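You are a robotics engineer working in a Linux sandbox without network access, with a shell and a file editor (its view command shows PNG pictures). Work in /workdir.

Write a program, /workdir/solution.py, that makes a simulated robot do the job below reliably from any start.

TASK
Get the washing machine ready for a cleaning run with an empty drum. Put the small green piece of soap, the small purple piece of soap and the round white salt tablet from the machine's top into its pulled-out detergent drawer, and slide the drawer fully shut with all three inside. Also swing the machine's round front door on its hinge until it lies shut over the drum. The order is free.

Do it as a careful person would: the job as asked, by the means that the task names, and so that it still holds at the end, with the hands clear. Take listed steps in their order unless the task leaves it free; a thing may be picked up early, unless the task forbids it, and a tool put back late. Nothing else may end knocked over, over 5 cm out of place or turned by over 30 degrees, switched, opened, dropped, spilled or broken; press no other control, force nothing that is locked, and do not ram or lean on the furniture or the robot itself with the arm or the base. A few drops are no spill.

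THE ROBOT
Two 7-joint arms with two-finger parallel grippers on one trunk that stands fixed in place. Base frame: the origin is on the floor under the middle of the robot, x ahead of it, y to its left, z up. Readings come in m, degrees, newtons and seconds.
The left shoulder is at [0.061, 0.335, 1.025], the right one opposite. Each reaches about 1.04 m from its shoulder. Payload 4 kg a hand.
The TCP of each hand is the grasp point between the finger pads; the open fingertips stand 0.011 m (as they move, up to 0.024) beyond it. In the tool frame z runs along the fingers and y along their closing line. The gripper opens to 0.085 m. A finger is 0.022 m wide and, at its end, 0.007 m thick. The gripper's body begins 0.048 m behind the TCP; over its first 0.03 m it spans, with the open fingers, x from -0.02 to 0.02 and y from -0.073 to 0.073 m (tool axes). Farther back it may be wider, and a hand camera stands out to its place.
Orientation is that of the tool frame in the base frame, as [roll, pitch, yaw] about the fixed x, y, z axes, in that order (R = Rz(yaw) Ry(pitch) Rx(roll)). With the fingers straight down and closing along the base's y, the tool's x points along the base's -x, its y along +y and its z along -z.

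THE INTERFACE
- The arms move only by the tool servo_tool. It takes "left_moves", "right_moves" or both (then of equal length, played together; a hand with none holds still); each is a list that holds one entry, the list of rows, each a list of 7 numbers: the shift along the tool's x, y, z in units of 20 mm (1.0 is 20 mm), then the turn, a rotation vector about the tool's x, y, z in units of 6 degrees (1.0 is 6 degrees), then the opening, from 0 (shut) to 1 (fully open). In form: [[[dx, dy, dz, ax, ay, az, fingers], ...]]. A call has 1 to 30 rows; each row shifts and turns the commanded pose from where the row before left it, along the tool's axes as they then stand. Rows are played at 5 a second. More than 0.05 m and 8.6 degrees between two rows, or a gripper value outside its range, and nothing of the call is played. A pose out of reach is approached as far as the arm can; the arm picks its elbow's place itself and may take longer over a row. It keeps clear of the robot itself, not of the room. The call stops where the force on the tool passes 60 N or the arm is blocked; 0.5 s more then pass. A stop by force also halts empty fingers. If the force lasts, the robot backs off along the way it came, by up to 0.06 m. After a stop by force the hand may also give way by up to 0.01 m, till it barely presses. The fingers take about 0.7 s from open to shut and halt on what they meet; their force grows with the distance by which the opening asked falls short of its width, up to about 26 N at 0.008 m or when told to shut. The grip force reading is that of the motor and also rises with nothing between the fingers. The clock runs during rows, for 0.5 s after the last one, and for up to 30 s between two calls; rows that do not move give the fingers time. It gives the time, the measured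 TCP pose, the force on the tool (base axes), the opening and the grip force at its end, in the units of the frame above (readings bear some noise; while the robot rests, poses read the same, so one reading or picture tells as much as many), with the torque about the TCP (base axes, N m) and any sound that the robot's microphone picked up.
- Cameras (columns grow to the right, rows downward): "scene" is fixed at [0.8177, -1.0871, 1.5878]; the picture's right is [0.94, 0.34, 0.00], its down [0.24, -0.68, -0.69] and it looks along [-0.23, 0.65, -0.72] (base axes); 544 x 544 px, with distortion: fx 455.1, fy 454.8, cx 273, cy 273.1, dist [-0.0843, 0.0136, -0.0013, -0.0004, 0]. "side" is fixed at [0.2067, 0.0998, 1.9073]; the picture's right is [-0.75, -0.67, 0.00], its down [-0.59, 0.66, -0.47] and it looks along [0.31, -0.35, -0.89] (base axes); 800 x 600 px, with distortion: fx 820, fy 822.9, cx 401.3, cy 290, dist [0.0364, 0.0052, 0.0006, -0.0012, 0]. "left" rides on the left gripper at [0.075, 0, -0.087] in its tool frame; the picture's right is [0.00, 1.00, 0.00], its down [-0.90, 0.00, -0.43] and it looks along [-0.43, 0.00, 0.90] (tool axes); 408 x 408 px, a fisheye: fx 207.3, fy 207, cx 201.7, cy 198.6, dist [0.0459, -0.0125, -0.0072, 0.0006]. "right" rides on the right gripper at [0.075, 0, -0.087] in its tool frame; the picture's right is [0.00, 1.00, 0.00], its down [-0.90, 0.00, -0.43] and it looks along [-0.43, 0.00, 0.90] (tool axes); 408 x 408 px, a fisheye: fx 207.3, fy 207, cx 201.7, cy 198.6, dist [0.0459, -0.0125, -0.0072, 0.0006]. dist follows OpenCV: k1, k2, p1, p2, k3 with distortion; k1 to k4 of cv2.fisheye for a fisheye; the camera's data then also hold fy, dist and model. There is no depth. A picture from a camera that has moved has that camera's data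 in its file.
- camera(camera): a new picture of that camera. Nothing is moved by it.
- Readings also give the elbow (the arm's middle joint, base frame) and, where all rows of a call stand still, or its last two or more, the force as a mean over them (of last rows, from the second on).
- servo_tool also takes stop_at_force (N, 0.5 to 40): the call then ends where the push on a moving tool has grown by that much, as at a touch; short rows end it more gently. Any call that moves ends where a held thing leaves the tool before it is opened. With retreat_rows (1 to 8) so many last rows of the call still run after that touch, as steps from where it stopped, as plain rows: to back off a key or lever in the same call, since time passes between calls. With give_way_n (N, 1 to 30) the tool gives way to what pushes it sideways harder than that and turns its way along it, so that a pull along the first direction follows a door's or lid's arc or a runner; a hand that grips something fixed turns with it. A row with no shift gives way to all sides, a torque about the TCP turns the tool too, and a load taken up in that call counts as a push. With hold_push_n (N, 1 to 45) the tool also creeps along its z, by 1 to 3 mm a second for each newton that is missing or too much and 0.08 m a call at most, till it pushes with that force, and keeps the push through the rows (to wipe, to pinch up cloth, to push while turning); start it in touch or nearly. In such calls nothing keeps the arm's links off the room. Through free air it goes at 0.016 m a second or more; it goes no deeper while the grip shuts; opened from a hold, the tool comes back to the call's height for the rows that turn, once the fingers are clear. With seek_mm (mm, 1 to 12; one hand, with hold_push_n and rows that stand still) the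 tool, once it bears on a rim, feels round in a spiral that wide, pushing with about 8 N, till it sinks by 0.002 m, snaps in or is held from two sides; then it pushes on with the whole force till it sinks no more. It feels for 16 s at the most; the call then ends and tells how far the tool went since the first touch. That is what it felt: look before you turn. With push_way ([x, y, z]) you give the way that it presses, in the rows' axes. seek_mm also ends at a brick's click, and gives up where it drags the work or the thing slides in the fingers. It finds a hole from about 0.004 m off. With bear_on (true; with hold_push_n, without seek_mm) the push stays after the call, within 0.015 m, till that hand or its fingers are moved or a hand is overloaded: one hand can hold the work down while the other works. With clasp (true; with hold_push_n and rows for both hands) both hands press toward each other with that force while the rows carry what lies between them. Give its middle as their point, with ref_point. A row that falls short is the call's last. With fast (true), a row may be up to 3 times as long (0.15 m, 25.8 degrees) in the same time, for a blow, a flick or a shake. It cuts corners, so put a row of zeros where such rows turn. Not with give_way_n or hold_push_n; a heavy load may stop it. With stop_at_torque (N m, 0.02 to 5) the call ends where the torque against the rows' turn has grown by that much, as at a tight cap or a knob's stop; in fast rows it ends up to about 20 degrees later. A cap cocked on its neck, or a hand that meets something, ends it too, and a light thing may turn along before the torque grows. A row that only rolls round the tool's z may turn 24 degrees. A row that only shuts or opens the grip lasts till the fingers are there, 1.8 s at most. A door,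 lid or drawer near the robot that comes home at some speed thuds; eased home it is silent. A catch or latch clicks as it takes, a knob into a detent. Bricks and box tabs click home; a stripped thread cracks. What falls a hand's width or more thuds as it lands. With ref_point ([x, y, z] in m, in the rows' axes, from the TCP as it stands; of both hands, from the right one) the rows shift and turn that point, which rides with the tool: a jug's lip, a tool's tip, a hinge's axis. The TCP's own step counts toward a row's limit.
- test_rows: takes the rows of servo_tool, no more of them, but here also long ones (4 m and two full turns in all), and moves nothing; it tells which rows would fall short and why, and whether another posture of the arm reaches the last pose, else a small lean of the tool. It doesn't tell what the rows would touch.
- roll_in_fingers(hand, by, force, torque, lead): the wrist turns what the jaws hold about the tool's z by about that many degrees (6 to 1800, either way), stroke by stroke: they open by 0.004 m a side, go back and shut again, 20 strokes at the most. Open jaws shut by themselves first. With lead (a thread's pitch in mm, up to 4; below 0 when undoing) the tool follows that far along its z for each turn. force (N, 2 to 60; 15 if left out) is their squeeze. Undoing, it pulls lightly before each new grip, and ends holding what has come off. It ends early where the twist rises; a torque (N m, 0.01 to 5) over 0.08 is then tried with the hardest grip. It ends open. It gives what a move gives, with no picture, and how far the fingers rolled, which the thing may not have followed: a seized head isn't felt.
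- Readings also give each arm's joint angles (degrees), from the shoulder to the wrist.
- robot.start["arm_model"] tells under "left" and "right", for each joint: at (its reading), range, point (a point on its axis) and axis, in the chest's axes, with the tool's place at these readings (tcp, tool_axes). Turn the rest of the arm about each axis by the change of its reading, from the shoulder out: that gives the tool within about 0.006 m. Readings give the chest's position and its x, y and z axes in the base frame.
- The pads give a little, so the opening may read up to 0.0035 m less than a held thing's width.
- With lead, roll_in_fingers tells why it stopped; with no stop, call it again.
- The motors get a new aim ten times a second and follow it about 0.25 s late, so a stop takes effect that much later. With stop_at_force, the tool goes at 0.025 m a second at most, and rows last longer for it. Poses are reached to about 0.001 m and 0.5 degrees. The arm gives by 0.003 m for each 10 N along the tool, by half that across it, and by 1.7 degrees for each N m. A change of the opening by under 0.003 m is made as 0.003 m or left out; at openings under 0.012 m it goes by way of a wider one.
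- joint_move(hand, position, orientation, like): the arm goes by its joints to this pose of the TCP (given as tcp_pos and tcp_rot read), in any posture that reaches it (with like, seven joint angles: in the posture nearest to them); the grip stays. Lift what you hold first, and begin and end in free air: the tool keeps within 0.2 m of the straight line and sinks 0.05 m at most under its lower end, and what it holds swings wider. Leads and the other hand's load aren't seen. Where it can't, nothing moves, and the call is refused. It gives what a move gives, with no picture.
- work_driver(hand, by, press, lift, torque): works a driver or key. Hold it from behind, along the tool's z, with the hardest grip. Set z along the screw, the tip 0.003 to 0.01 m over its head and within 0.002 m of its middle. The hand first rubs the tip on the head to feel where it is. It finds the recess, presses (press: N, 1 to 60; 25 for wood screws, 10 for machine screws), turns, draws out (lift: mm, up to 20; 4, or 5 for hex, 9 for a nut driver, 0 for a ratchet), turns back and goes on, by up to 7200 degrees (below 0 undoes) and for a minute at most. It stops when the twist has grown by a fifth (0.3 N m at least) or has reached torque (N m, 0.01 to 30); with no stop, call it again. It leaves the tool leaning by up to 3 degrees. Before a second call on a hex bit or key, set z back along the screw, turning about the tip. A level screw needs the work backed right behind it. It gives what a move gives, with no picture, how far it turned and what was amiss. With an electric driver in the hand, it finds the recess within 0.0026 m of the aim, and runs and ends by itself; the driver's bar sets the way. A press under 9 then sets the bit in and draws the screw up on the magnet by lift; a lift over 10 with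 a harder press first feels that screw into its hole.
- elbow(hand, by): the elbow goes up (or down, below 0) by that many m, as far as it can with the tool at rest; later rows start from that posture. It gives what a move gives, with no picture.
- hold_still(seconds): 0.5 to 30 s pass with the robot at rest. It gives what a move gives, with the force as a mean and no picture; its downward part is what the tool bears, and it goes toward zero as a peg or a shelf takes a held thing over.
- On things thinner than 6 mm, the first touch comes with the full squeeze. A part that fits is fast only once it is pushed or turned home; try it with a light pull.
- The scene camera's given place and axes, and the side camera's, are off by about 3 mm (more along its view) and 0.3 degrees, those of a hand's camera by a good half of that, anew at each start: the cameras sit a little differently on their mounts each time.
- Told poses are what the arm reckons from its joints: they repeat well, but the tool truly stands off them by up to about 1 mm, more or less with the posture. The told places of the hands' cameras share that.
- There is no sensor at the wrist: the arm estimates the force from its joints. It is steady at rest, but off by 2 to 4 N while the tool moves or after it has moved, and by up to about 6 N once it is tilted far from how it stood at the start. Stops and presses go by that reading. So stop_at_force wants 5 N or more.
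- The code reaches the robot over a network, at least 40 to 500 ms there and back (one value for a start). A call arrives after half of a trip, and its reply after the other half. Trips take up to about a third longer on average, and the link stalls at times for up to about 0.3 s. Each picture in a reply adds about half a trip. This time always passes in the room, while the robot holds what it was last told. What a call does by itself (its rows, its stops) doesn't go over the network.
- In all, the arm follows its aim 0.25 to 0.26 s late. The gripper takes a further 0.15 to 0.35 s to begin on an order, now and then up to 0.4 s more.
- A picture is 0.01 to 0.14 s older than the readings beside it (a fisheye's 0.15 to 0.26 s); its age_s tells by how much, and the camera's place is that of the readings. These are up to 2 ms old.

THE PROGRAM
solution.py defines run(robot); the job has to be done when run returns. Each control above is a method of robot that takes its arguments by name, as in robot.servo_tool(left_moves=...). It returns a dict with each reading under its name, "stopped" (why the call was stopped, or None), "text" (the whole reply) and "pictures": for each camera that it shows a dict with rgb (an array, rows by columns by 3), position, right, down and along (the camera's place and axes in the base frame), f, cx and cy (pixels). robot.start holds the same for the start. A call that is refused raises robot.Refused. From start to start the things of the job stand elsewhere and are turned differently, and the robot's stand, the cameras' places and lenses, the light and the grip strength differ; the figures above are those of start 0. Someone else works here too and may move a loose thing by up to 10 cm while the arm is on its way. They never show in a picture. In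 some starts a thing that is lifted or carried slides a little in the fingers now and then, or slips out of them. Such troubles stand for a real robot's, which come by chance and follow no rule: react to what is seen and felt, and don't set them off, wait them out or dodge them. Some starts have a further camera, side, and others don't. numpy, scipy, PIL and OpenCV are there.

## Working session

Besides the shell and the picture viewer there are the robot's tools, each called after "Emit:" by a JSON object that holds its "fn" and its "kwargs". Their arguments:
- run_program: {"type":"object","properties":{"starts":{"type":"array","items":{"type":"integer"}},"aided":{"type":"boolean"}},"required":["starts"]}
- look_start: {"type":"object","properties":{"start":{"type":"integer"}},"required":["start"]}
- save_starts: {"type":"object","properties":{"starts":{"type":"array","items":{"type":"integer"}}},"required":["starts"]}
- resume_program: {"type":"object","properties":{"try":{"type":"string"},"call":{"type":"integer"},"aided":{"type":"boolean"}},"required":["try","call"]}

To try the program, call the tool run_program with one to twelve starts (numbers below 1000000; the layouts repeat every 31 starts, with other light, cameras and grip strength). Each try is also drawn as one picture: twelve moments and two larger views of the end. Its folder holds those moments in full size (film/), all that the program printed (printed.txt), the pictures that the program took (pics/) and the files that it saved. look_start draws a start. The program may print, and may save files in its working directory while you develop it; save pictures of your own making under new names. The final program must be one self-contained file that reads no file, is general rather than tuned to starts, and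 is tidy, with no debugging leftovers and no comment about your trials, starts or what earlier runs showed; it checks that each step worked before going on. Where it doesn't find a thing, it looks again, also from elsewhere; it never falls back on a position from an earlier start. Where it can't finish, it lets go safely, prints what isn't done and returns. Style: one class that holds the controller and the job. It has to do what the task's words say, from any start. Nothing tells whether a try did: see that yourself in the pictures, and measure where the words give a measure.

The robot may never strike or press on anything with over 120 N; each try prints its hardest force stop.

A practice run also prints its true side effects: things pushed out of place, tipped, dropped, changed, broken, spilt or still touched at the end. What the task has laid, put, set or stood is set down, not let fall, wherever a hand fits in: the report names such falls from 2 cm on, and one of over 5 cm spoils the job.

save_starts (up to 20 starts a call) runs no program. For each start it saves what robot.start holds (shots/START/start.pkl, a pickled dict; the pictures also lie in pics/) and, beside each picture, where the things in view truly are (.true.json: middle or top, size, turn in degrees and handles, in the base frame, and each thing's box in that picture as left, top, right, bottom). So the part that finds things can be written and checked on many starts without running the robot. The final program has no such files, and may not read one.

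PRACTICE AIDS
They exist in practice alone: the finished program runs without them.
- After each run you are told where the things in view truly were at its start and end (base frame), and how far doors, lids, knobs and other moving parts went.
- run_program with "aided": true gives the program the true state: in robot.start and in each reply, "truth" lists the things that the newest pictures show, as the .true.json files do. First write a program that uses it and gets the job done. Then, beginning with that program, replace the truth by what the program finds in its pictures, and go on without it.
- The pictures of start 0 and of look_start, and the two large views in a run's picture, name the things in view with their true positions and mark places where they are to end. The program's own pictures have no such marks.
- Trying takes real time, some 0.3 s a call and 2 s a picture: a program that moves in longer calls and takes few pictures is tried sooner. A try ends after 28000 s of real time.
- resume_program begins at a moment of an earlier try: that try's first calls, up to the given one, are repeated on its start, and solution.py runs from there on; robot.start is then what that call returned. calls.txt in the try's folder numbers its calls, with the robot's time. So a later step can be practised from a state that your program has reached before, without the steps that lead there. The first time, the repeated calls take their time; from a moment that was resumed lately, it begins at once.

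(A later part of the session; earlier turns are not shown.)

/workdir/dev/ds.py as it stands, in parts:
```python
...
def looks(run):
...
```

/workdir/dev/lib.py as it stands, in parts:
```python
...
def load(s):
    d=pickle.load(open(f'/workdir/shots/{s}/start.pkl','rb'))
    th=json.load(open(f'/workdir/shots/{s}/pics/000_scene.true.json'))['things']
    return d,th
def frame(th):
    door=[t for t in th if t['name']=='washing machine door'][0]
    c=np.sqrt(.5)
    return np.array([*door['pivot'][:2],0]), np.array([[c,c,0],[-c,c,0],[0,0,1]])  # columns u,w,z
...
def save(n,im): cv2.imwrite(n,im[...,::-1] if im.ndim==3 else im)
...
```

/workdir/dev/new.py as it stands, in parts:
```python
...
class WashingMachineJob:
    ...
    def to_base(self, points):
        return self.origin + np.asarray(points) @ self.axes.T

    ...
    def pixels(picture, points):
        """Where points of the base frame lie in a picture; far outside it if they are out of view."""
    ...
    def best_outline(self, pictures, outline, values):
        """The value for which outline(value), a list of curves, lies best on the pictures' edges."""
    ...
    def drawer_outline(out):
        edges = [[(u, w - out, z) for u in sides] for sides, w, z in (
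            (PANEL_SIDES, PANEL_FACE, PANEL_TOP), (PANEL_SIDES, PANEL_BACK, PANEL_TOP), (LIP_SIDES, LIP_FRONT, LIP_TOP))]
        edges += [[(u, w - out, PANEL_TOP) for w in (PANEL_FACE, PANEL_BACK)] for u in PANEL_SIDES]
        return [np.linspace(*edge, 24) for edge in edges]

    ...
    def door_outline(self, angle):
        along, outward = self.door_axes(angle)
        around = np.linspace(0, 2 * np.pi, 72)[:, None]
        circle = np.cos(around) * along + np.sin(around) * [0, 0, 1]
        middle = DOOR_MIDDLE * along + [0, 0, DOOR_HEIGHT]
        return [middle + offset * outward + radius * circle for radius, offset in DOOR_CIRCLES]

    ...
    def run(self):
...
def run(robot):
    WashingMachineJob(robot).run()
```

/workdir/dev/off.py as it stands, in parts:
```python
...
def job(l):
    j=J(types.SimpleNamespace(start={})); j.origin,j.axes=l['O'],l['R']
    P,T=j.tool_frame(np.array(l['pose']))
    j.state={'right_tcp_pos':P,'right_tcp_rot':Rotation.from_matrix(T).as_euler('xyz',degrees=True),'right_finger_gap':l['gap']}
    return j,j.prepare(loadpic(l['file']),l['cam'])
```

```bash
cd /workdir; cut -c1-260 runs/007_start43/trace.txt | awk 'NR<=75'; echo ...; tail -32 runs/007_start43/trace.txt | cut -c1-300
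```

```text
  play  None
groove [ 0.4558 -0.208   0.    ] -45.0 [1.0201 0.2076 0.7957 0.0914]
  play  t 12.9 [ 0.1195 -0.0005  1.1001 54.8574 25.2   ] gap 0.0851 F [1.4, -4.0, -3.3] q [-7, 6, -11, 96, -2, 53, 8] el [-0.16 -0.34  1.44] 
  posture t 15.3 [ 0.1199 -0.0004  1.1002 54.9148 25.2001] gap 0.0851 F [2.1, -1.5, -4.0] q [17, 6, 17, 96, -7, 54, 12] el [-0.17 -0.33  1.44] 
  play  t 16.2 [ 0.1204  0.001   1.1003 54.869  25.0005] gap 0.0851 F [1.9, -2.8, -3.0] q [17, 6, 17, 96, -7, 54, 12] el [-0.17 -0.33  1.44] 
LOOK 0 locate_machine
groove [ 0.4558 -0.1995  0.    ] -45.0 [0.5545 0.     0.4999 0.2664]
groove [ 0.4559 -0.1981  0.    ] -45.25 [0.7359 0.     0.7435 0.4522]
  play  t 20.9 [ 0.0003 -0.0718  0.9292 -0.0024 15.2001] gap 0.0851 F [0.3, -1.9, -1.6] q [61, 14, 43, 121, 7, 43, -70] el [-0.21 -0.27  1.43] 
LOOK 1 measure_drawer
outline drawer_outline [0.153  0.4609]
find green soap 0.72 0.0 None
find purple soap 0.72 0.0 None
find tablet 0.72 -0.0 [-0.063 -0.153  0.   ]
  play  t 24.8 [ 0.1209  0.0007  1.1004 55.1661 24.8001] gap 0.0851 F [-1.1, -2.0, -2.1] q [22, 6, 20, 96, -6, 54, 10] el [-0.16 -0.33  1.44] 
  posture t 24.8 [ 0.1209  0.0007  1.1004 55.1661 24.8001] gap 0.0851 F [-1.1, -2.0, -2.1] q [22, 6, 20, 96, -6, 54, 10] el [-0.16 -0.33  1.44] 
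LOOK 2 survey_top
find green soap 0.85 0.74 [ 0.2577  0.3712 36.    ]
find purple soap 0.85 0.8 [ 0.2873  0.1938 78.    ]
find tablet 0.85 0.8 [0.2255 0.154  0.    ]
plan salt tablet [ 0.2255  0.154   0.8754 -7.5     0.    ] [0.049 0.027] [0.0406 0.2276 0.0044]
  play  t 29.4 [ 0.2247  0.1541  0.9361 -7.85   -0.2   ] gap 0.0492 F [-1.3, -2.4, -1.7] q [14, 58, 26, 34, -22, 91, -52] el [ 0.01 -0.07  1.25] 
LOOK 3 line_up
find tablet 0.85 0.96 [0.231 0.155 0.   ]
plan salt tablet [ 0.231   0.155   0.8754 -7.5     0.    ] [0.049 0.027] [0.0366 0.2221 0.0099]
  play  t 32.5 [ 0.2313  0.1553  0.9049 -7.7502 -0.1   ] gap 0.0492 F [-0.7, -0.9, -1.1] q [13, 60, 26, 37, -22, 86, -51] el [ 0.01 -0.07  1.24] 
LOOK 4 line_up
find tablet 0.85 0.85 [0.232  0.1545 0.    ]
  play {'stop_at_force': 8} t 36.3 [ 0.2321  0.1538  0.8753 -7.15   -0.1   ] gap 0.0492 F [-0.3, -0.7, -2.1] q [14, 60, 25, 41, -22, 82, -50] el [ 0.01 -0.06  1.23] 
  fingers (0.0,) 0.0269 26.6
  play  t 39.1 [ 0.2321  0.154   0.9065 -7.2495  0.3   ] gap 0.0269 F [1.7, -1.9, -1.9] q [14, 59, 25, 38, -21, 86, -51] el [ 0.01 -0.07  1.24] 
  play  t 41.1 [ 0.0994  0.0797  0.9062 -0.15    0.1   ] gap 0.0269 F [0.8, -1.0, -1.8] q [27, 39, 26, 80, -18, 65, -44] el [-0.1  -0.12  1.35] 
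  play  t 43.4 [ 0.0913 -0.0638  0.8242  0.2503 -0.1   ] gap 0.0269 F [1.0, -2.2, -2.8] q [19, 33, 23, 111, -19, 40, -30] el [-0.08 -0.17  1.38] 
  play {'stop_at_force': 6} t 47.6 [ 0.0895 -0.0628  0.746  -0.25    0.4   ] gap 0.0269 F [0.8, -1.6, -0.3] q [15, 42, 17, 114, -25, 27, -26] el [-0.04 -0.13  1.34] stopped in row 16 (right hand): the force on the tool changed by as much as was asked; the comm
lowered 0.0003
  fingers (0.0379,) 0.0375 0.1
  play  t 52.8 [ 0.0896 -0.0631  0.9304  0.15    0.1   ] gap 0.0375 F [-0.1, -0.3, -2.5] q [23, 22, 28, 103, -12, 57, -36] el [-0.12 -0.22  1.41] 
  play  t 54.7 [ 0.0002 -0.0702  0.9295 -0.0979 15.1001] gap 0.0851 F [0.7, -1.2, -1.8] q [60, 13, 42, 121, 7, 43, -70] el [-0.21 -0.27  1.43] 
LOOK 5 measure_drawer
outline drawer_outline [0.153  0.4555]
find green soap 0.72 0.0 None
find purple soap 0.72 0.0 None
find tablet 0.72 1.25 [ 0.0885 -0.06    0.    ]
  play  t 58.6 [ 0.1198  0.0006  1.1009 55.2919 24.8   ] gap 0.0851 F [0.5, -2.9, -2.5] q [21, 6, 19, 96, -7, 54, 11] el [-0.16 -0.33  1.44] 
  posture t 58.6 [ 0.1198  0.0006  1.1009 55.2919 24.8   ] gap 0.0851 F [0.5, -2.9, -2.5] q [21, 6, 19, 96, -7, 54, 11] el [-0.16 -0.33  1.44] 
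LOOK 6 survey_top
find green soap 0.85 0.75 [ 0.2579  0.3713 36.    ]
find purple soap 0.85 0.82 [ 0.2878  0.1941 82.    ]
plan purple soap [ 0.2874  0.1911  0.8768 82.     10.    ] [0.052 0.03 ] [0.0198 0.2046 0.0385]
  play  t 63.3 [ 0.2872  0.1866  0.9364 82.0333  9.6   ] gap 0.0524 F [-0.3, -1.6, -0.8] q [4, 63, 12, 22, -16, 88, 37] el [ 0.06 -0.09  1.21] 
LOOK 7 line_up
find purple soap 0.85 0.91 [ 0.2857  0.1928 76.    ]
plan purple soap [ 0.2849  0.1899  0.8768 76.     10.    ] [0.052 0.03 ] [0.025  0.2085 0.0362]
  play  t 66.1 [ 0.2847  0.1863  0.9071 76.2323 10.2   ] gap 0.0524 F [-0.2, -1.3, -3.2] q [6, 61, 12, 32, -16, 79, 32] el [ 0.05 -0.09  1.23] 
LOOK 8 line_up
find purple soap 0.85 0.9 [ 0.2858  0.1928 76.    ]
  play {'stop_at_force': 8} t 69.7 [ 0.2849  0.1902  0.8759 75.7323 10.2   ] gap 0.0524 F [0.1, -3.7, -2.9] q [6, 62, 12, 35, -16, 75, 32] el [ 0.05 -0.09  1.22] 
  fingers (0.0,) 0.0297 27.4
  play  t 72.6 [ 0.2854  0.1902  0.9064 75.7011  9.8001] gap 0.0297 F [-0.9, -3.0, -2.5] q [6, 63, 12, 29, -16, 81, 31] el [ 0.06 -0.09  1.22] 
  play  t 75.7 [ 0.0008  0.0794  0.9058  0.0215 10.3002] gap 0.0297 F [0.5, -1.7, -3.3] q [55, 34, 42, 96, -16, 54, -56] el [-0.22 -0.14  1.37] 
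  play  t 78.0 [-0.0085 -0.065   0.823   0.1323 10.2   ] gap 0.0297 F [-0.7, -2.9, -0.5] q [51, 29, 37, 127, -18, 26, -47] el [-0.2  -0.17  1.39] 
  play {'stop_at_force': 6} t 82.2 [-0.0083 -0.0636  0.7464  0.1146 10.2001] gap 0.0297 F [-0.5, -2.3, 0.2] q [40, 40, 23, 129, -26, 11, -42] el [-0.16 -0.11  1.35] stopped in row 16 (right hand): the force on the tool changed by as much as was asked; the comm
lowered 0.0005
  fingers (0.0407,) 0.0405 0.2
  play  t 87.1 [-0.009  -0.063   0.9306  0.0677 10.2   ] gap 0.0405 F [1.4, -0.5, -3.1] q [63, 16, 49, 118, -4, 46, -58] el [-0.22 -0.26  1.43] 
  play  t 88.6 [-0.0004 -0.0698  0.9293 -0.4282 15.1002] gap 0.0851 F [0.7, -1.9, -1.9] q [68, 16, 52, 121, 2, 43, -65] el [-0.23 -0.26  1.43] 
LOOK 9 measure_drawer
outline drawer_outline [0.135  0.4132]
find green soap 0.72 0.0 None
find purple soap 0.72 0.9 [-0.0071 -0.0602  2.    ]
find tablet 0.72 1.33 [ 0.0885 -0.0615  0.    ]
  play  t 92.5 [ 0.1194  0.0002  1.1009 55.3348 25.1001] gap 0.0851 F [0.8, -2.0, -3.3] q [31, 6, 31, 96, -9, 54, 13] el [-0.17 -0.33  1.44] 
  posture t 92.5 [ 0.1194  0.0002  1.1009 55.3348 25.1001] gap 0.0851 F [0.8, -2.0, -3.3] q [31, 6, 31, 96, -9, 54, 13] el [-0.17 -0.33  1.44] 
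LOOK 10 survey_top
find green soap 0.85 0.74 [ 0.2577  0.3715 36.    ]
...
find green soap 0.85 0.75 [ 0.2578  0.3716 36.    ]
  play  t 153.3 [ 0.1198 -0.0584  1.1    55.0655 25.0001] gap 0.0851 F [0.2, -1.2, -2.9] q [26, 0, 29, 102, -6, 54, 16] el [-0.18 -0.38  1.45] 
RECOVERED
  play  t 154.4 [ 0.12    0.0002  1.0997 55.0237 24.9003] gap 0.0851 F [-2.1, -2.8, -2.1] q [28, 6, 27, 96, -7, 54, 11] el [-0.17 -0.33  1.44] 
  posture t 154.4 [ 0.12    0.0002  1.0997 55.0237 24.9003] gap 0.0851 F [-2.1, -2.8, -2.1] q [28, 6, 27, 96, -7, 54, 11] el [-0.17 -0.33  1.44] 
LOOK 23 survey_top
find green soap 0.85 0.72 [ 0.2577  0.3714 36.    ]
  play  t 157.3 [ 0.1196 -0.0603  1.0993 54.6768 25.0003] gap 0.0851 F [0.9, -2.9, -1.8] q [25, -1, 28, 103, -7, 54, 16] el [-0.18 -0.38  1.45] 
RECOVERED
  play  t 162.2 [   0.1705   -0.2199    0.9004 -100.0502   -0.1   ] gap 0.0851 F [-0.7, -0.1, -1.4] q [14, 26, 49, 112, -24, 53, -98] el [-0.08 -0.22  1.4 ] 
  posture t 163.9 [   0.17     -0.22      0.8999 -100.1503    0.2   ] gap 0.0851 F [0.6, -1.5, -2.6] q [24, 35, 69, 112, -37, 61, -84] el [-0.09 -0.15  1.37] 
  play  t 164.8 [   0.17     -0.22      0.8997 -100.149    -0.3   ] gap 0.0851 F [1.0, -0.9, -2.2] q [24, 34, 69, 112, -38, 60, -84] el [-0.09 -0.15  1.37] 
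LOOK 24 measure_door
LOOK 25 measure_door
outline door_outline [53.5     0.7225]
  play  t 171.0 [   0.1494   -0.2954    0.6566 -130.0903   -3.3002] gap 0.0028 F [1.7, 0.0, -0.9] q [-2, 62, 44, 130, -100, 39, -49] el [ 0.09 -0.12  1.22] stopped in row 11 (right hand): the force on the tool passed its limit at 69 N (the readings are from after the stop); the commanded pose is now
  play  t 173.9 [   0.1503   -0.2941    0.9293 -130.1549   -2.8   ] gap 0.0 F [0.5, -1.4, -2.4] q [25, 28, 82, 119, -35, 60, -101] el [-0.11 -0.18  1.39] 
RECOVERED
  play  t 175.6 [  0.1705  -0.2199   0.9003 -99.7497  -0.1   ] gap 0.0 F [-1.1, -1.5, 0.3] q [23, 33, 66, 112, -36, 59, -85] el [-0.09 -0.16  1.38] 
  posture t 175.6 [  0.1705  -0.2199   0.9003 -99.7497  -0.1   ] gap 0.0 F [-1.1, -1.5, 0.3] q [23, 33, 66, 112, -36, 59, -85] el [-0.09 -0.16  1.38] 
  play  t 177.0 [   0.1695   -0.2198    0.8998 -100.1495    0.1   ] gap 0.0851 F [-1.0, -2.0, -1.0] q [24, 33, 67, 112, -36, 59, -86] el [-0.09 -0.16  1.37] 
LOOK 26 measure_door
LOOK 27 measure_door
outline door_outline [59.5     0.8236]
  play  t 183.1 [   0.1068   -0.3114    0.6143 -134.4505    0.1   ] gap 0.0 F [-0.3, -2.1, 0.4] q [-3, 70, 41, 133, -110, 41, -44] el [ 0.11 -0.11  1.17] 
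  play {'stop_at_force': 15} t 197.5 [  0.3174  -0.059    0.6067 -93.05   -29.9   ] gap 0.0 F [0.1, -1.1, -2.9] q [-8, 75, 32, 87, -94, 54, -42] el [ 0.14 -0.14  1.13] 
  play {'stop_at_force': 18} t 201.5 [  0.3207  -0.0422   0.6059 -89.4485 -29.5001] gap 0.0 F [-0.7, -3.3, -1.5] q [-8, 76, 32, 83, -90, 55, -44] el [ 0.14 -0.13  1.13] stopped in row 16 (right hand): the force on the tool changed by as much as was asked; the commanded pose now lies on the row's lin
  play  t 203.8 [  0.3201  -0.1324   0.7558 -89.0002 -29.9   ] gap 0.0 F [-0.2, -1.9, -3.9] q [-12, 58, 40, 93, -77, 66, -45] el [ 0.12 -0.18  1.24] 
  play  t 206.2 [   0.1709   -0.2197    0.8992 -100.0505   -0.1   ] gap 0.0849 F [0.5, -1.5, -2.8] q [26, 36, 72, 112, -40, 61, -82] el [-0.09 -0.14  1.36] 
LOOK 28 measure_door
LOOK 29 measure_door
outline door_outline [-0.5     1.1281]
```

View /workdir/runs/007_start43/film.png

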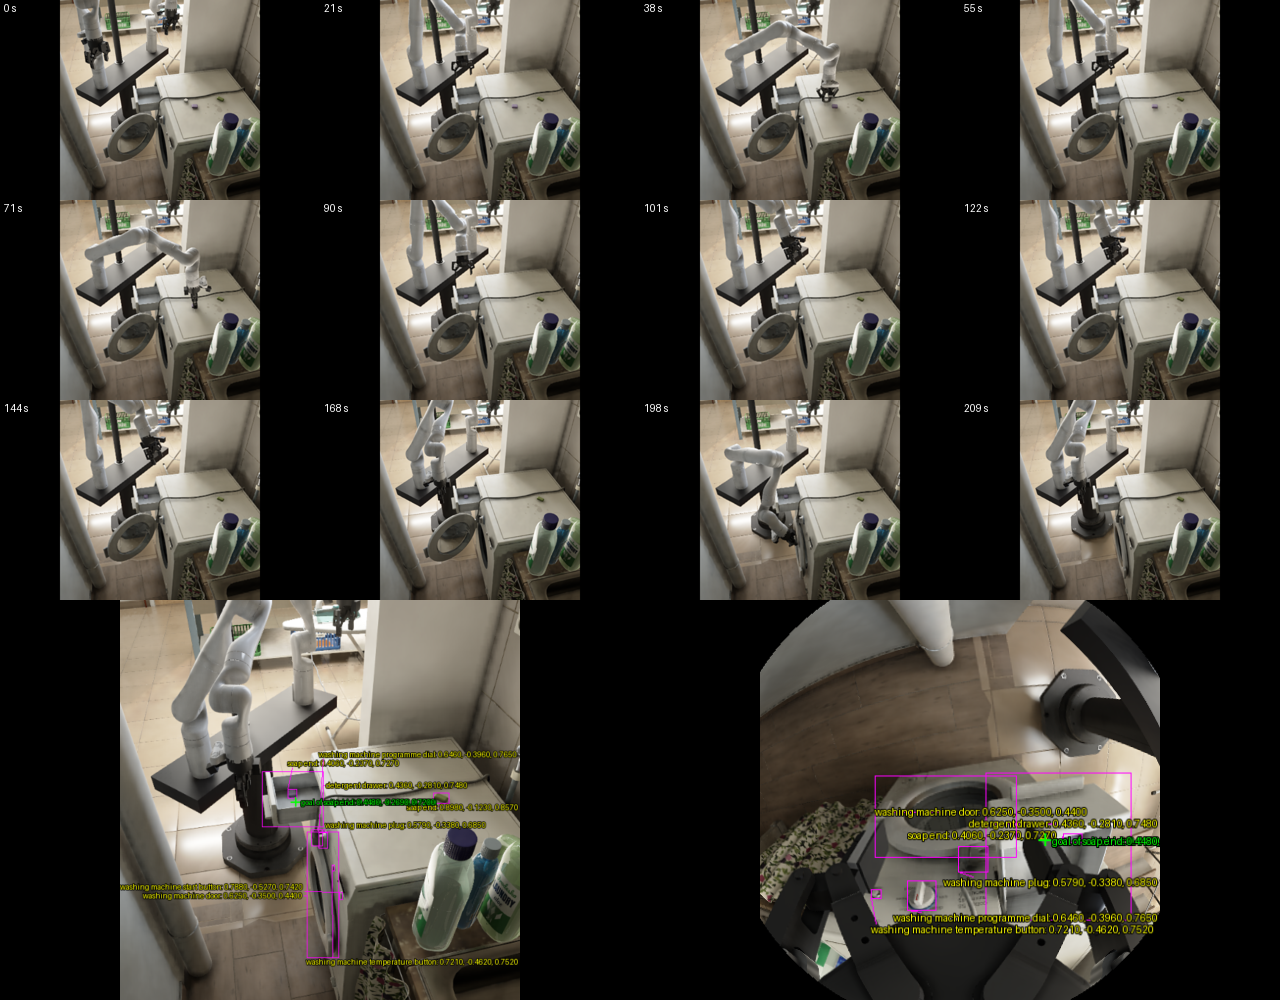

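```bash
cd /workdir/dev; cat off.py; cat ds.py; cat lib.py; cat mont.py; cat o9.py
```

```text
from ds import *
import new,types,time
from scipy.spatial.transform import Rotation
np.set_printoptions(suppress=True,precision=3,linewidth=220)
J=new.WashingMachineJob
def job(l):
    j=J(types.SimpleNamespace(start={})); j.origin,j.axes=l['O'],l['R']
    P,T=j.tool_frame(np.array(l['pose']))
    j.state={'right_tcp_pos':P,'right_tcp_rot':Rotation.from_matrix(T).as_euler('xyz',degrees=True),'right_finger_gap':l['gap']}
    return j,j.prepare(loadpic(l['file']),l['cam'])
import json,glob,os,numpy as np
from lib import *
def looks(run):
    L=json.load(open(run+'/looks.json')); pics=sorted(f for f in glob.glob(run+'/pics/*.png') if '000_' not in f)
    assert len(L)==len(pics),(len(L),len(pics))
    s=int(run.split('start')[-1]); O,R=frame(load(s%31)[1])
    for l,f in zip(L,pics):
        l['file']=f; l['O']=O; l['R']=R; it={}
        for t in l['truth']:
            if t['name'] in('salt tablet','soap end'):
                n='tablet' if t['name'][1]=='a' else 'green' if t['size'][0]>0.04 else 'purple'
                it[n]=np.array([*((np.array(t['centre'])-O)@R),t['yaw']+45,t['tilt']])
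        l['items']=it
    return L
RUNS=sorted(glob.glob('/workdir/runs/00[45]_*'))
import pickle, json, os, numpy as np, cv2
def load(s):
    d=pickle.load(open(f'/workdir/shots/{s}/start.pkl','rb'))
    th=json.load(open(f'/workdir/shots/{s}/pics/000_scene.true.json'))['things']
    return d,th
def frame(th):
    door=[t for t in th if t['name']=='washing machine door'][0]
    c=np.sqrt(.5)
    return np.array([*door['pivot'][:2],0]), np.array([[c,c,0],[-c,c,0],[0,0,1]])  # columns u,w,z
def proj(p,P):
    P=np.asarray(P,float); d=P-np.asarray(p['position'])
    x=d@np.asarray(p['right']); y=d@np.asarray(p['down']); z=d@np.asarray(p['along'])
    k=p['dist']
    if p['model']=='fisheye':
        r=np.hypot(x,y)+1e-12; t=np.arctan2(r,z); t2=t*t
        td=t*(1+t2*(k[0]+t2*(k[1]+t2*(k[2]+t2*k[3]))))
        a=x/r*td; b=y/r*td; ok=t<1.2
    else:
        ok=z>0.05; z=np.where(ok,z,1); x=x/z;y=y/z; r2=x*x+y*y; ok&=r2<1.5
        g=1+r2*(k[0]+r2*(k[1]+r2*k[4]))
        a=x*g+2*k[2]*x*y+k[3]*(r2+2*x*x); b=y*g+k[2]*(r2+2*y*y)+2*k[3]*x*y
    uv=np.stack([a*p['f']+p['cx'],b*p['fy']+p['cy']],-1)
    return np.where(ok[...,None],uv,-1e4)
def ray(p,uv):
    uv=np.asarray(uv,float).reshape(-1,1,2)
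    K=np.array([[p['f'],0,p['cx']],[0,p['fy'],p['cy']],[0,0,1]])
    if p['model']=='fisheye': n=cv2.fisheye.undistortPoints(uv,K,np.array(p['dist'],float))
    else: n=cv2.undistortPoints(uv,K,np.array(p['dist'],float))
    n=n.reshape(-1,2)
    r=n[:,:1]*np.array(p['right'])+n[:,1:]*np.array(p['down'])+np.array(p['along'])
    return r/np.linalg.norm(r,axis=1,keepdims=True)
def ortho(p,O,R,o,a,b,na,nb,res):
    A,B=np.meshgrid(np.arange(na)*res,np.arange(nb)*res)
    P=np.asarray(o)+A[...,None]*np.asarray(a)+B[...,None]*np.asarray(b)
    uv=proj(p,O+P@R.T).astype(np.float32)
    im=cv2.remap(p['rgb'],uv[...,0],uv[...,1],cv2.INTER_CUBIC)
    h,w=p['rgb'].shape[:2]
    ok=(uv[...,0]>0)&(uv[...,1]>0)&(uv[...,0]<w-1)&(uv[...,1]<h-1)
    return im,ok
def grid(im,a0,b0,sa,sb,res,step=0.05):
    im=im.copy(); h,w=im.shape[:2]
    for v in np.arange(-2,2,step):
        x=int(round((v-a0)*sa/res)); y=int(round((v-b0)*sb/res))
        if 0<=x<w:
            im[::6,x]=(255,0,0); cv2.putText(im,'%.2f'%v,(x+1,10),0,0.35,(255,255,0),1)
        if 0<=y<h:
            im[y,::6]=(255,0,0); cv2.putText(im,'%.2f'%v,(0,y-1),0,0.35,(255,255,0),1)
    return im
def save(n,im): cv2.imwrite(n,im[...,::-1] if im.ndim==3 else im)
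def loadpic(path):
    p=json.load(open(path[:-4]+'.json')); p={k:(np.array(v) if isinstance(v,list) else v) for k,v in p.items()}
    p['rgb']=cv2.imread(path)[...,::-1].copy(); return p
import sys,cv2,numpy as np
def mont(files,out,cols=4,size=480):
    ims=[]
    for f in files:
        im=cv2.imread(f); im=cv2.resize(im,(size,size),interpolation=cv2.INTER_CUBIC); cv2.putText(im,f.split('/')[-1][:-4],(3,14),0,0.5,(0,255,255),1); ims.append(im)
    while len(ims)%cols: ims.append(np.zeros_like(ims[0]))
    cv2.imwrite(out,np.vstack([np.hstack(ims[i:i+cols]) for i in range(0,len(ims),cols)]))
if __name__=='__main__': mont(sys.argv[4:],sys.argv[1],int(sys.argv[2]),int(sys.argv[3]))
from off import *
ims=[]
for r in RUNS:
    L=looks(r); o=[]
    for l in L:
        if l['tag'] in('drawer','shut drawer','survey1') and l['cam']=='right':
            j,p=job(l); v,s=j.best_outline([p],j.drawer_outline,np.arange(-0.004,0.22,0.001)); o.append('%s %.3f %.2f'%(l['tag'][:2],v,s))
        if l['tag']=='survey1':
            c=j.trace_cord(p); im,ok=ortho(p,l['O'],l['R'],[0.08,0.6,.854],[1,0,0],[0,-1,0],120,310,0.002)
            for b in c: im[int((0.6-b[1])/0.002),int((b[0]-0.08)/0.002)%120]=(255,0,0)
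            ims.append(im)
    for tag in('door','door shut'):
        ls=[l for l in L if l['tag']==tag]; js=[job(l) for l in ls]; j=js[0][0]
        tr=[t for t in ls[0]['truth']+ls[1]['truth'] if 'door' in t['name']]
        o.append('| '+tag+' '+' '.join('%.1f %.2f;'%j.best_outline(ps,j.door_outline,np.arange(-2,100,.5)) for ps in([js[0][1]],[js[1][1]],[x[1] for x in js])))
    print(r[-7:],' '.join(o))
save('m.png',cv2.resize(np.hstack(ims),None,fx=1.2,fy=1.6))
```

```bash
cd /workdir/dev; cat > u.py <<'E'
# helpers for unaided runs
from off import *
def looks2(run):
    L=json.load(open(run+'/looks2.json')); pics=sorted(f for f in glob.glob(run+'/pics/*.png') if '000_' not in f)
    assert len(L)==len(pics),(len(L),len(pics))
    s=int(run.split('start')[-1]); O,R=frame(load(s%31)[1])
    for l,f in zip(L,pics):
        l['file']=f; l['O']=np.array(l['origin']); l['R']=np.array(l['axes']); l['TO']=O; l['TR']=R
    return L
def overlay(j,p,curves,k=2,col=(255,0,0),im=None):
    if im is None: im=cv2.resize(p['rgb'],None,fx=k,fy=k,interpolation=cv2.INTER_CUBIC)
    for c in curves:
        for x,y in j.pixels(p,j.to_base(c)): cv2.circle(im,(int((x+.5)*k),int((y+.5)*k)),1,col,-1)
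    return im
E
cat > t1.py <<'E'
from u import *
L=looks2('/workdir/runs/007_start43')
ims=[]
for i in (1,9):
    j,p=job(L[i]); ims.append(overlay(j,p,j.drawer_outline(0.15)))
for i in (24,25):
    j,p=job(L[i]); im=overlay(j,p,j.door_outline(60)); ims.append(cv2.resize(im,(816,816)))
save('m.png',np.vstack([np.hstack(ims[:2]),np.hstack(ims[2:])]))
print(L[1]['O'],L[1]['TO'])
for a,b in((24,25),(26,27)):
  for i in (a,b):
    j,p=job(L[i]); print(i,[(v,round(j.best_outline([p],j.door_outline,np.array([v]))[1],2)) for v in np.arange(50,66,1.)])
E
python t1.py
```

```text
[ 0.456 -0.198  0.   ] [ 0.456 -0.202  0.   ]
24 [(np.float64(50.0), np.float64(0.2)), (np.float64(51.0), np.float64(0.21)), (np.float64(52.0), np.float64(0.28)), (np.float64(53.0), np.float64(0.31)), (np.float64(54.0), np.float64(0.27)), (np.float64(55.0), np.float64(0.25)), (np.float64(56.0), np.float64(0.2)), (np.float64(57.0), np.float64(0.17)), (np.float64(58.0), np.float64(0.28)), (np.float64(59.0), np.float64(0.32)), (np.float64(60.0), np.float64(0.41)), (np.float64(61.0), np.float64(0.49)), (np.float64(62.0), np.float64(0.32)), (np.float64(63.0), np.float64(0.17)), (np.float64(64.0), np.float64(0.22)), (np.float64(65.0), np.float64(0.16))]
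25 [(np.float64(50.0), np.float64(0.28)), (np.float64(51.0), np.float64(0.28)), (np.float64(52.0), np.float64(0.36)), (np.float64(53.0), np.float64(0.4)), (np.float64(54.0), np.float64(0.43)), (np.float64(55.0), np.float64(0.37)), (np.float64(56.0), np.float64(0.37)), (np.float64(57.0), np.float64(0.3)), (np.float64(58.0), np.float64(0.23)), (np.float64(59.0), np.float64(0.13)), (np.float64(60.0), np.float64(0.13)), (np.float64(61.0), np.float64(0.17)), (np.float64(62.0), np.float64(0.15)), (np.float64(63.0), np.float64(0.09)), (np.float64(64.0), np.float64(0.1)), (np.float64(65.0), np.float64(0.1))]
26 [(np.float64(50.0), np.float64(0.22)), (np.float64(51.0), np.float64(0.21)), (np.float64(52.0), np.float64(0.21)), (np.float64(53.0), np.float64(0.2)), (np.float64(54.0), np.float64(0.18)), (np.float64(55.0), np.float64(0.18)), (np.float64(56.0), np.float64(0.25)), (np.float64(57.0), np.float64(0.36)), (np.float64(58.0), np.float64(0.47)), (np.float64(59.0), np.float64(0.59)), (np.float64(60.0), np.float64(0.45)), (np.float64(61.0), np.float64(0.18)), (np.float64(62.0), np.float64(0.16)), (np.float64(63.0), np.float64(0.19)), (np.float64(64.0), np.float64(0.06)), (np.float64(65.0), np.float64(0.04))]
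27 [(np.float64(50.0), np.float64(0.33)), (np.float64(51.0), np.float64(0.38)), (np.float64(52.0), np.float64(0.43)), (np.float64(53.0), np.float64(0.41)), (np.float64(54.0), np.float64(0.37)), (np.float64(55.0), np.float64(0.35)), (np.float64(56.0), np.float64(0.26)), (np.float64(57.0), np.float64(0.18)), (np.float64(58.0), np.float64(0.13)), (np.float64(59.0), np.float64(0.22)), (np.float64(60.0), np.float64(0.21)), (np.float64(61.0), np.float64(0.14)), (np.float64(62.0), np.float64(0.13)), (np.float64(63.0), np.float64(0.13)), (np.float64(64.0), np.float64(0.12)), (np.float64(65.0), np.float64(0.13))]
```

View /workdir/dev/m.png

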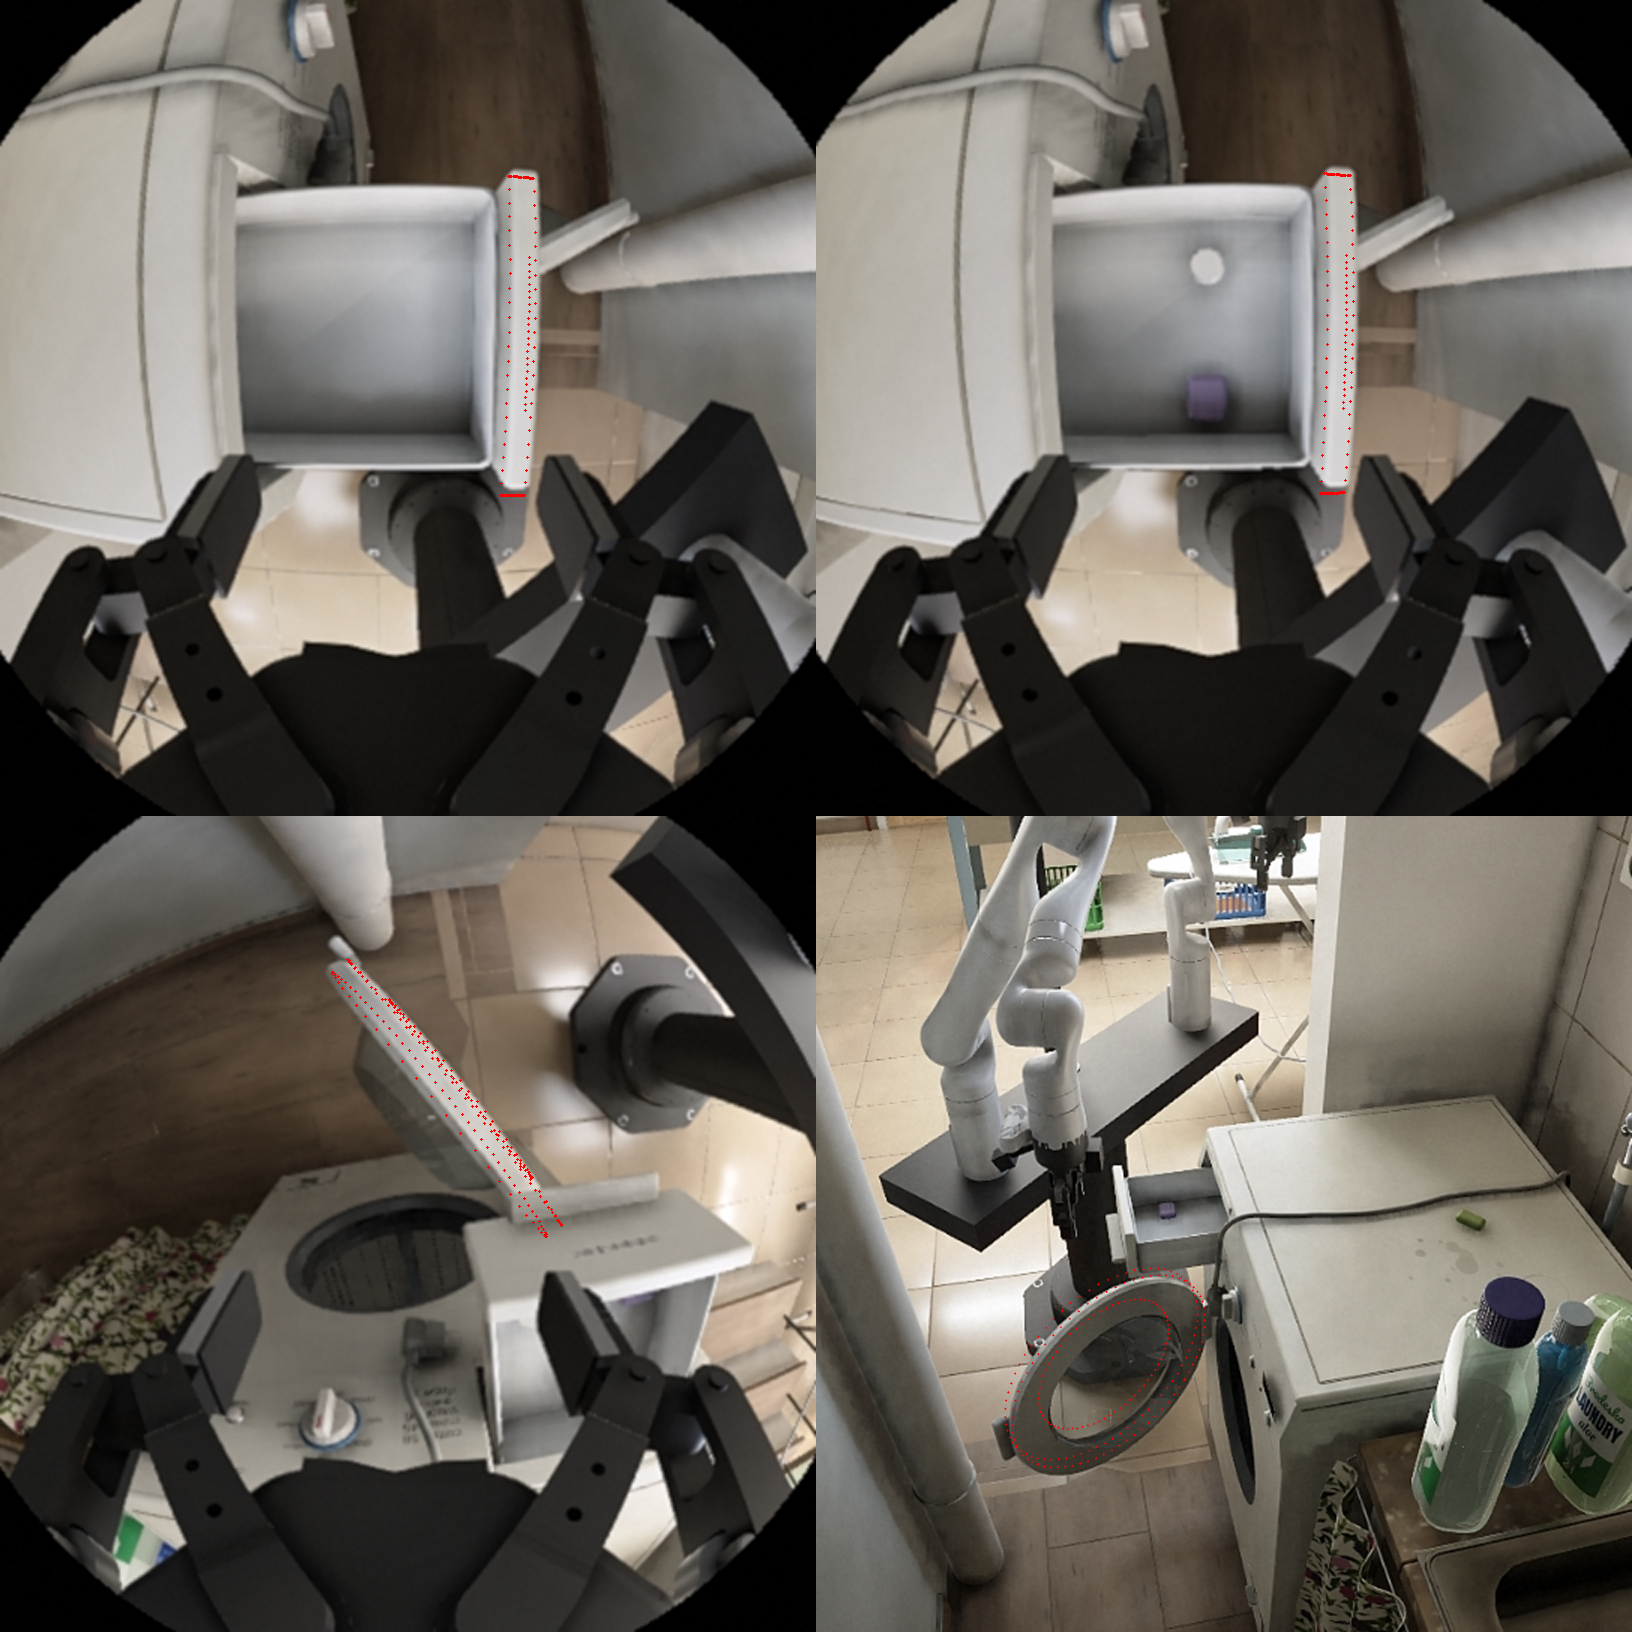

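```bash
cd /workdir/dev; python o9.py; cat > t2.py <<'E'
from u import *
ims=[]
for r in RUNS[:4]:
    for l in looks(r):
        if l['tag'] in('door','door shut','shut drawer') and l['cam']=='right':
            j,p=job(l); print(l['tag'],np.round(l['pose'],3))
            c=j.door_outline(60) if l['tag']=='door' else j.door_outline(0) if l['tag']=='door shut' else j.drawer_outline(0)
            ims.append(cv2.resize(overlay(j,p,c),(540,540),interpolation=cv2.INTER_AREA))
save('m.png',np.vstack([np.hstack(ims[i:i+3]) for i in range(0,9,3)]))
E
python t2.py
```

```text
_start2 dr 0.153 0.82 su 0.152 0.70 dr 0.153 0.72 dr 0.154 0.70 dr 0.154 0.72 sh -0.002 0.30 | door 60.0 0.60; 59.5 0.56; 60.0 1.13; | door shut 0.5 0.67; -0.5 0.57; -0.5 1.21;
_start1 dr 0.149 0.85 su 0.147 0.76 dr 0.150 0.81 dr 0.149 0.75 dr 0.150 0.73 sh 0.014 0.21 | door 59.0 0.53; 56.5 0.54; 59.0 1.03; | door shut 0.0 0.67; 1.5 0.49; 0.0 1.12;
start11 dr 0.150 0.73 su 0.147 0.73 dr 0.150 0.67 dr 0.151 0.66 dr 0.150 0.64 sh 0.000 0.24 | door 59.5 0.54; 60.0 0.41; 59.5 0.94; | door shut -2.0 0.65; -0.5 0.58; -0.5 1.21;
start12 dr 0.147 0.82 su 0.146 0.72 dr 0.148 0.76 dr 0.147 0.82 dr 0.147 0.80 sh 0.002 0.20 | door 60.5 0.57; 54.5 0.50; 59.5 0.91; | door shut 59.0 0.46; 57.0 0.48; 59.0 0.84;
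start13 dr 0.150 0.83 su 0.147 0.74 dr 0.151 0.78 dr 0.152 0.71 dr 0.151 0.79 sh -0.003 0.23 | door 59.5 0.57; 58.5 0.50; 59.5 1.06; | door shut 0.5 0.67; 1.0 0.44; 0.0 1.08;
start14 dr 0.149 0.80 su 0.145 0.74 dr 0.148 0.77 dr 0.149 0.73 dr 0.149 0.80 sh 0.012 0.17 | door 62.0 0.54; 58.0 0.53; 59.0 0.96; | door shut -1.0 0.69; -0.5 0.65; -0.5 1.34;
start19 dr 0.152 0.85 su 0.150 0.65 dr 0.152 0.71 dr 0.151 0.73 dr 0.151 0.83 sh 0.001 0.22 | door 59.5 0.55; -1.5 0.51; 59.5 0.91; | door shut -0.5 0.64; -1.0 0.54; -0.5 1.17;
start27 dr 0.148 0.83 su 0.144 0.76 dr 0.149 0.72 dr 0.150 0.79 dr 0.150 0.74 sh 0.015 0.23 | door 60.0 0.61; 59.0 0.58; 59.5 1.13; | door shut 60.5 0.40; 59.0 0.57; 59.5 0.89;
start28 dr 0.149 0.72 su 0.148 0.78 dr 0.149 0.70 dr 0.150 0.69 dr 0.150 0.77 sh -0.004 0.25 | door 59.0 0.55; 59.5 0.51; 59.0 1.04; | door shut -1.0 0.60; -0.5 0.60; -1.0 1.13;
start29 dr 0.152 0.77 su 0.150 0.64 dr 0.152 0.66 dr 0.152 0.74 dr 0.152 0.63 sh -0.002 0.22 | door 60.5 0.54; 60.0 0.45; 60.5 0.98; | door shut -1.0 0.69; 0.5 0.58; -1.5 1.15;
_start4 dr 0.151 0.84 su 0.148 0.81 dr 0.150 0.77 dr 0.151 0.74 dr 0.151 0.80 sh 0.146 0.19 | door 60.0 0.69; 58.0 0.57; 60.0 1.15; | door shut 60.0 0.62; 54.5 0.58; 60.0 1.08;
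_start6 dr 0.149 0.82 su 0.148 0.76 dr 0.151 0.81 dr 0.151 0.64 dr 0.151 0.67 sh 0.017 0.28 | door 59.5 0.55; 59.0 0.61; 59.5 1.15; | door shut -0.5 0.69; 0.0 0.63; 0.0 1.31;
_start8 dr 0.149 0.85 su 0.145 0.74 dr 0.151 0.78 dr 0.149 0.76 dr 0.149 0.78 sh -0.002 0.27 | door 59.5 0.58; 2.0 0.50; 59.5 1.02; | door shut -1.0 0.70; 1.0 0.63; -0.5 1.22;
shut drawer [  0.1    -0.12    0.881 -90.037 -10.7  ]
door [  0.12   -0.22    0.801 -99.6     0.4  ]
door shut [  0.25   -0.163   0.798 -90.118 -10.4  ]
shut drawer [  0.101  -0.12    0.879 -89.754 -10.4  ]
door [   0.12   -0.22    0.8  -100.1    -0.2 ]
door shut [  0.249  -0.162   0.799 -90.092 -10.6  ]
shut drawer [  0.101  -0.121   0.88  -89.781 -10.7  ]
door [  0.12   -0.221   0.801 -99.9     0.2  ]
door shut [  0.25   -0.161   0.801 -90.17  -10.1  ]
shut drawer [  0.101  -0.12    0.88  -89.691 -10.5  ]
door [  0.12   -0.22    0.8   -99.901   0.1  ]
door shut [  0.25   -0.16    0.8   -89.765 -10.   ]
```

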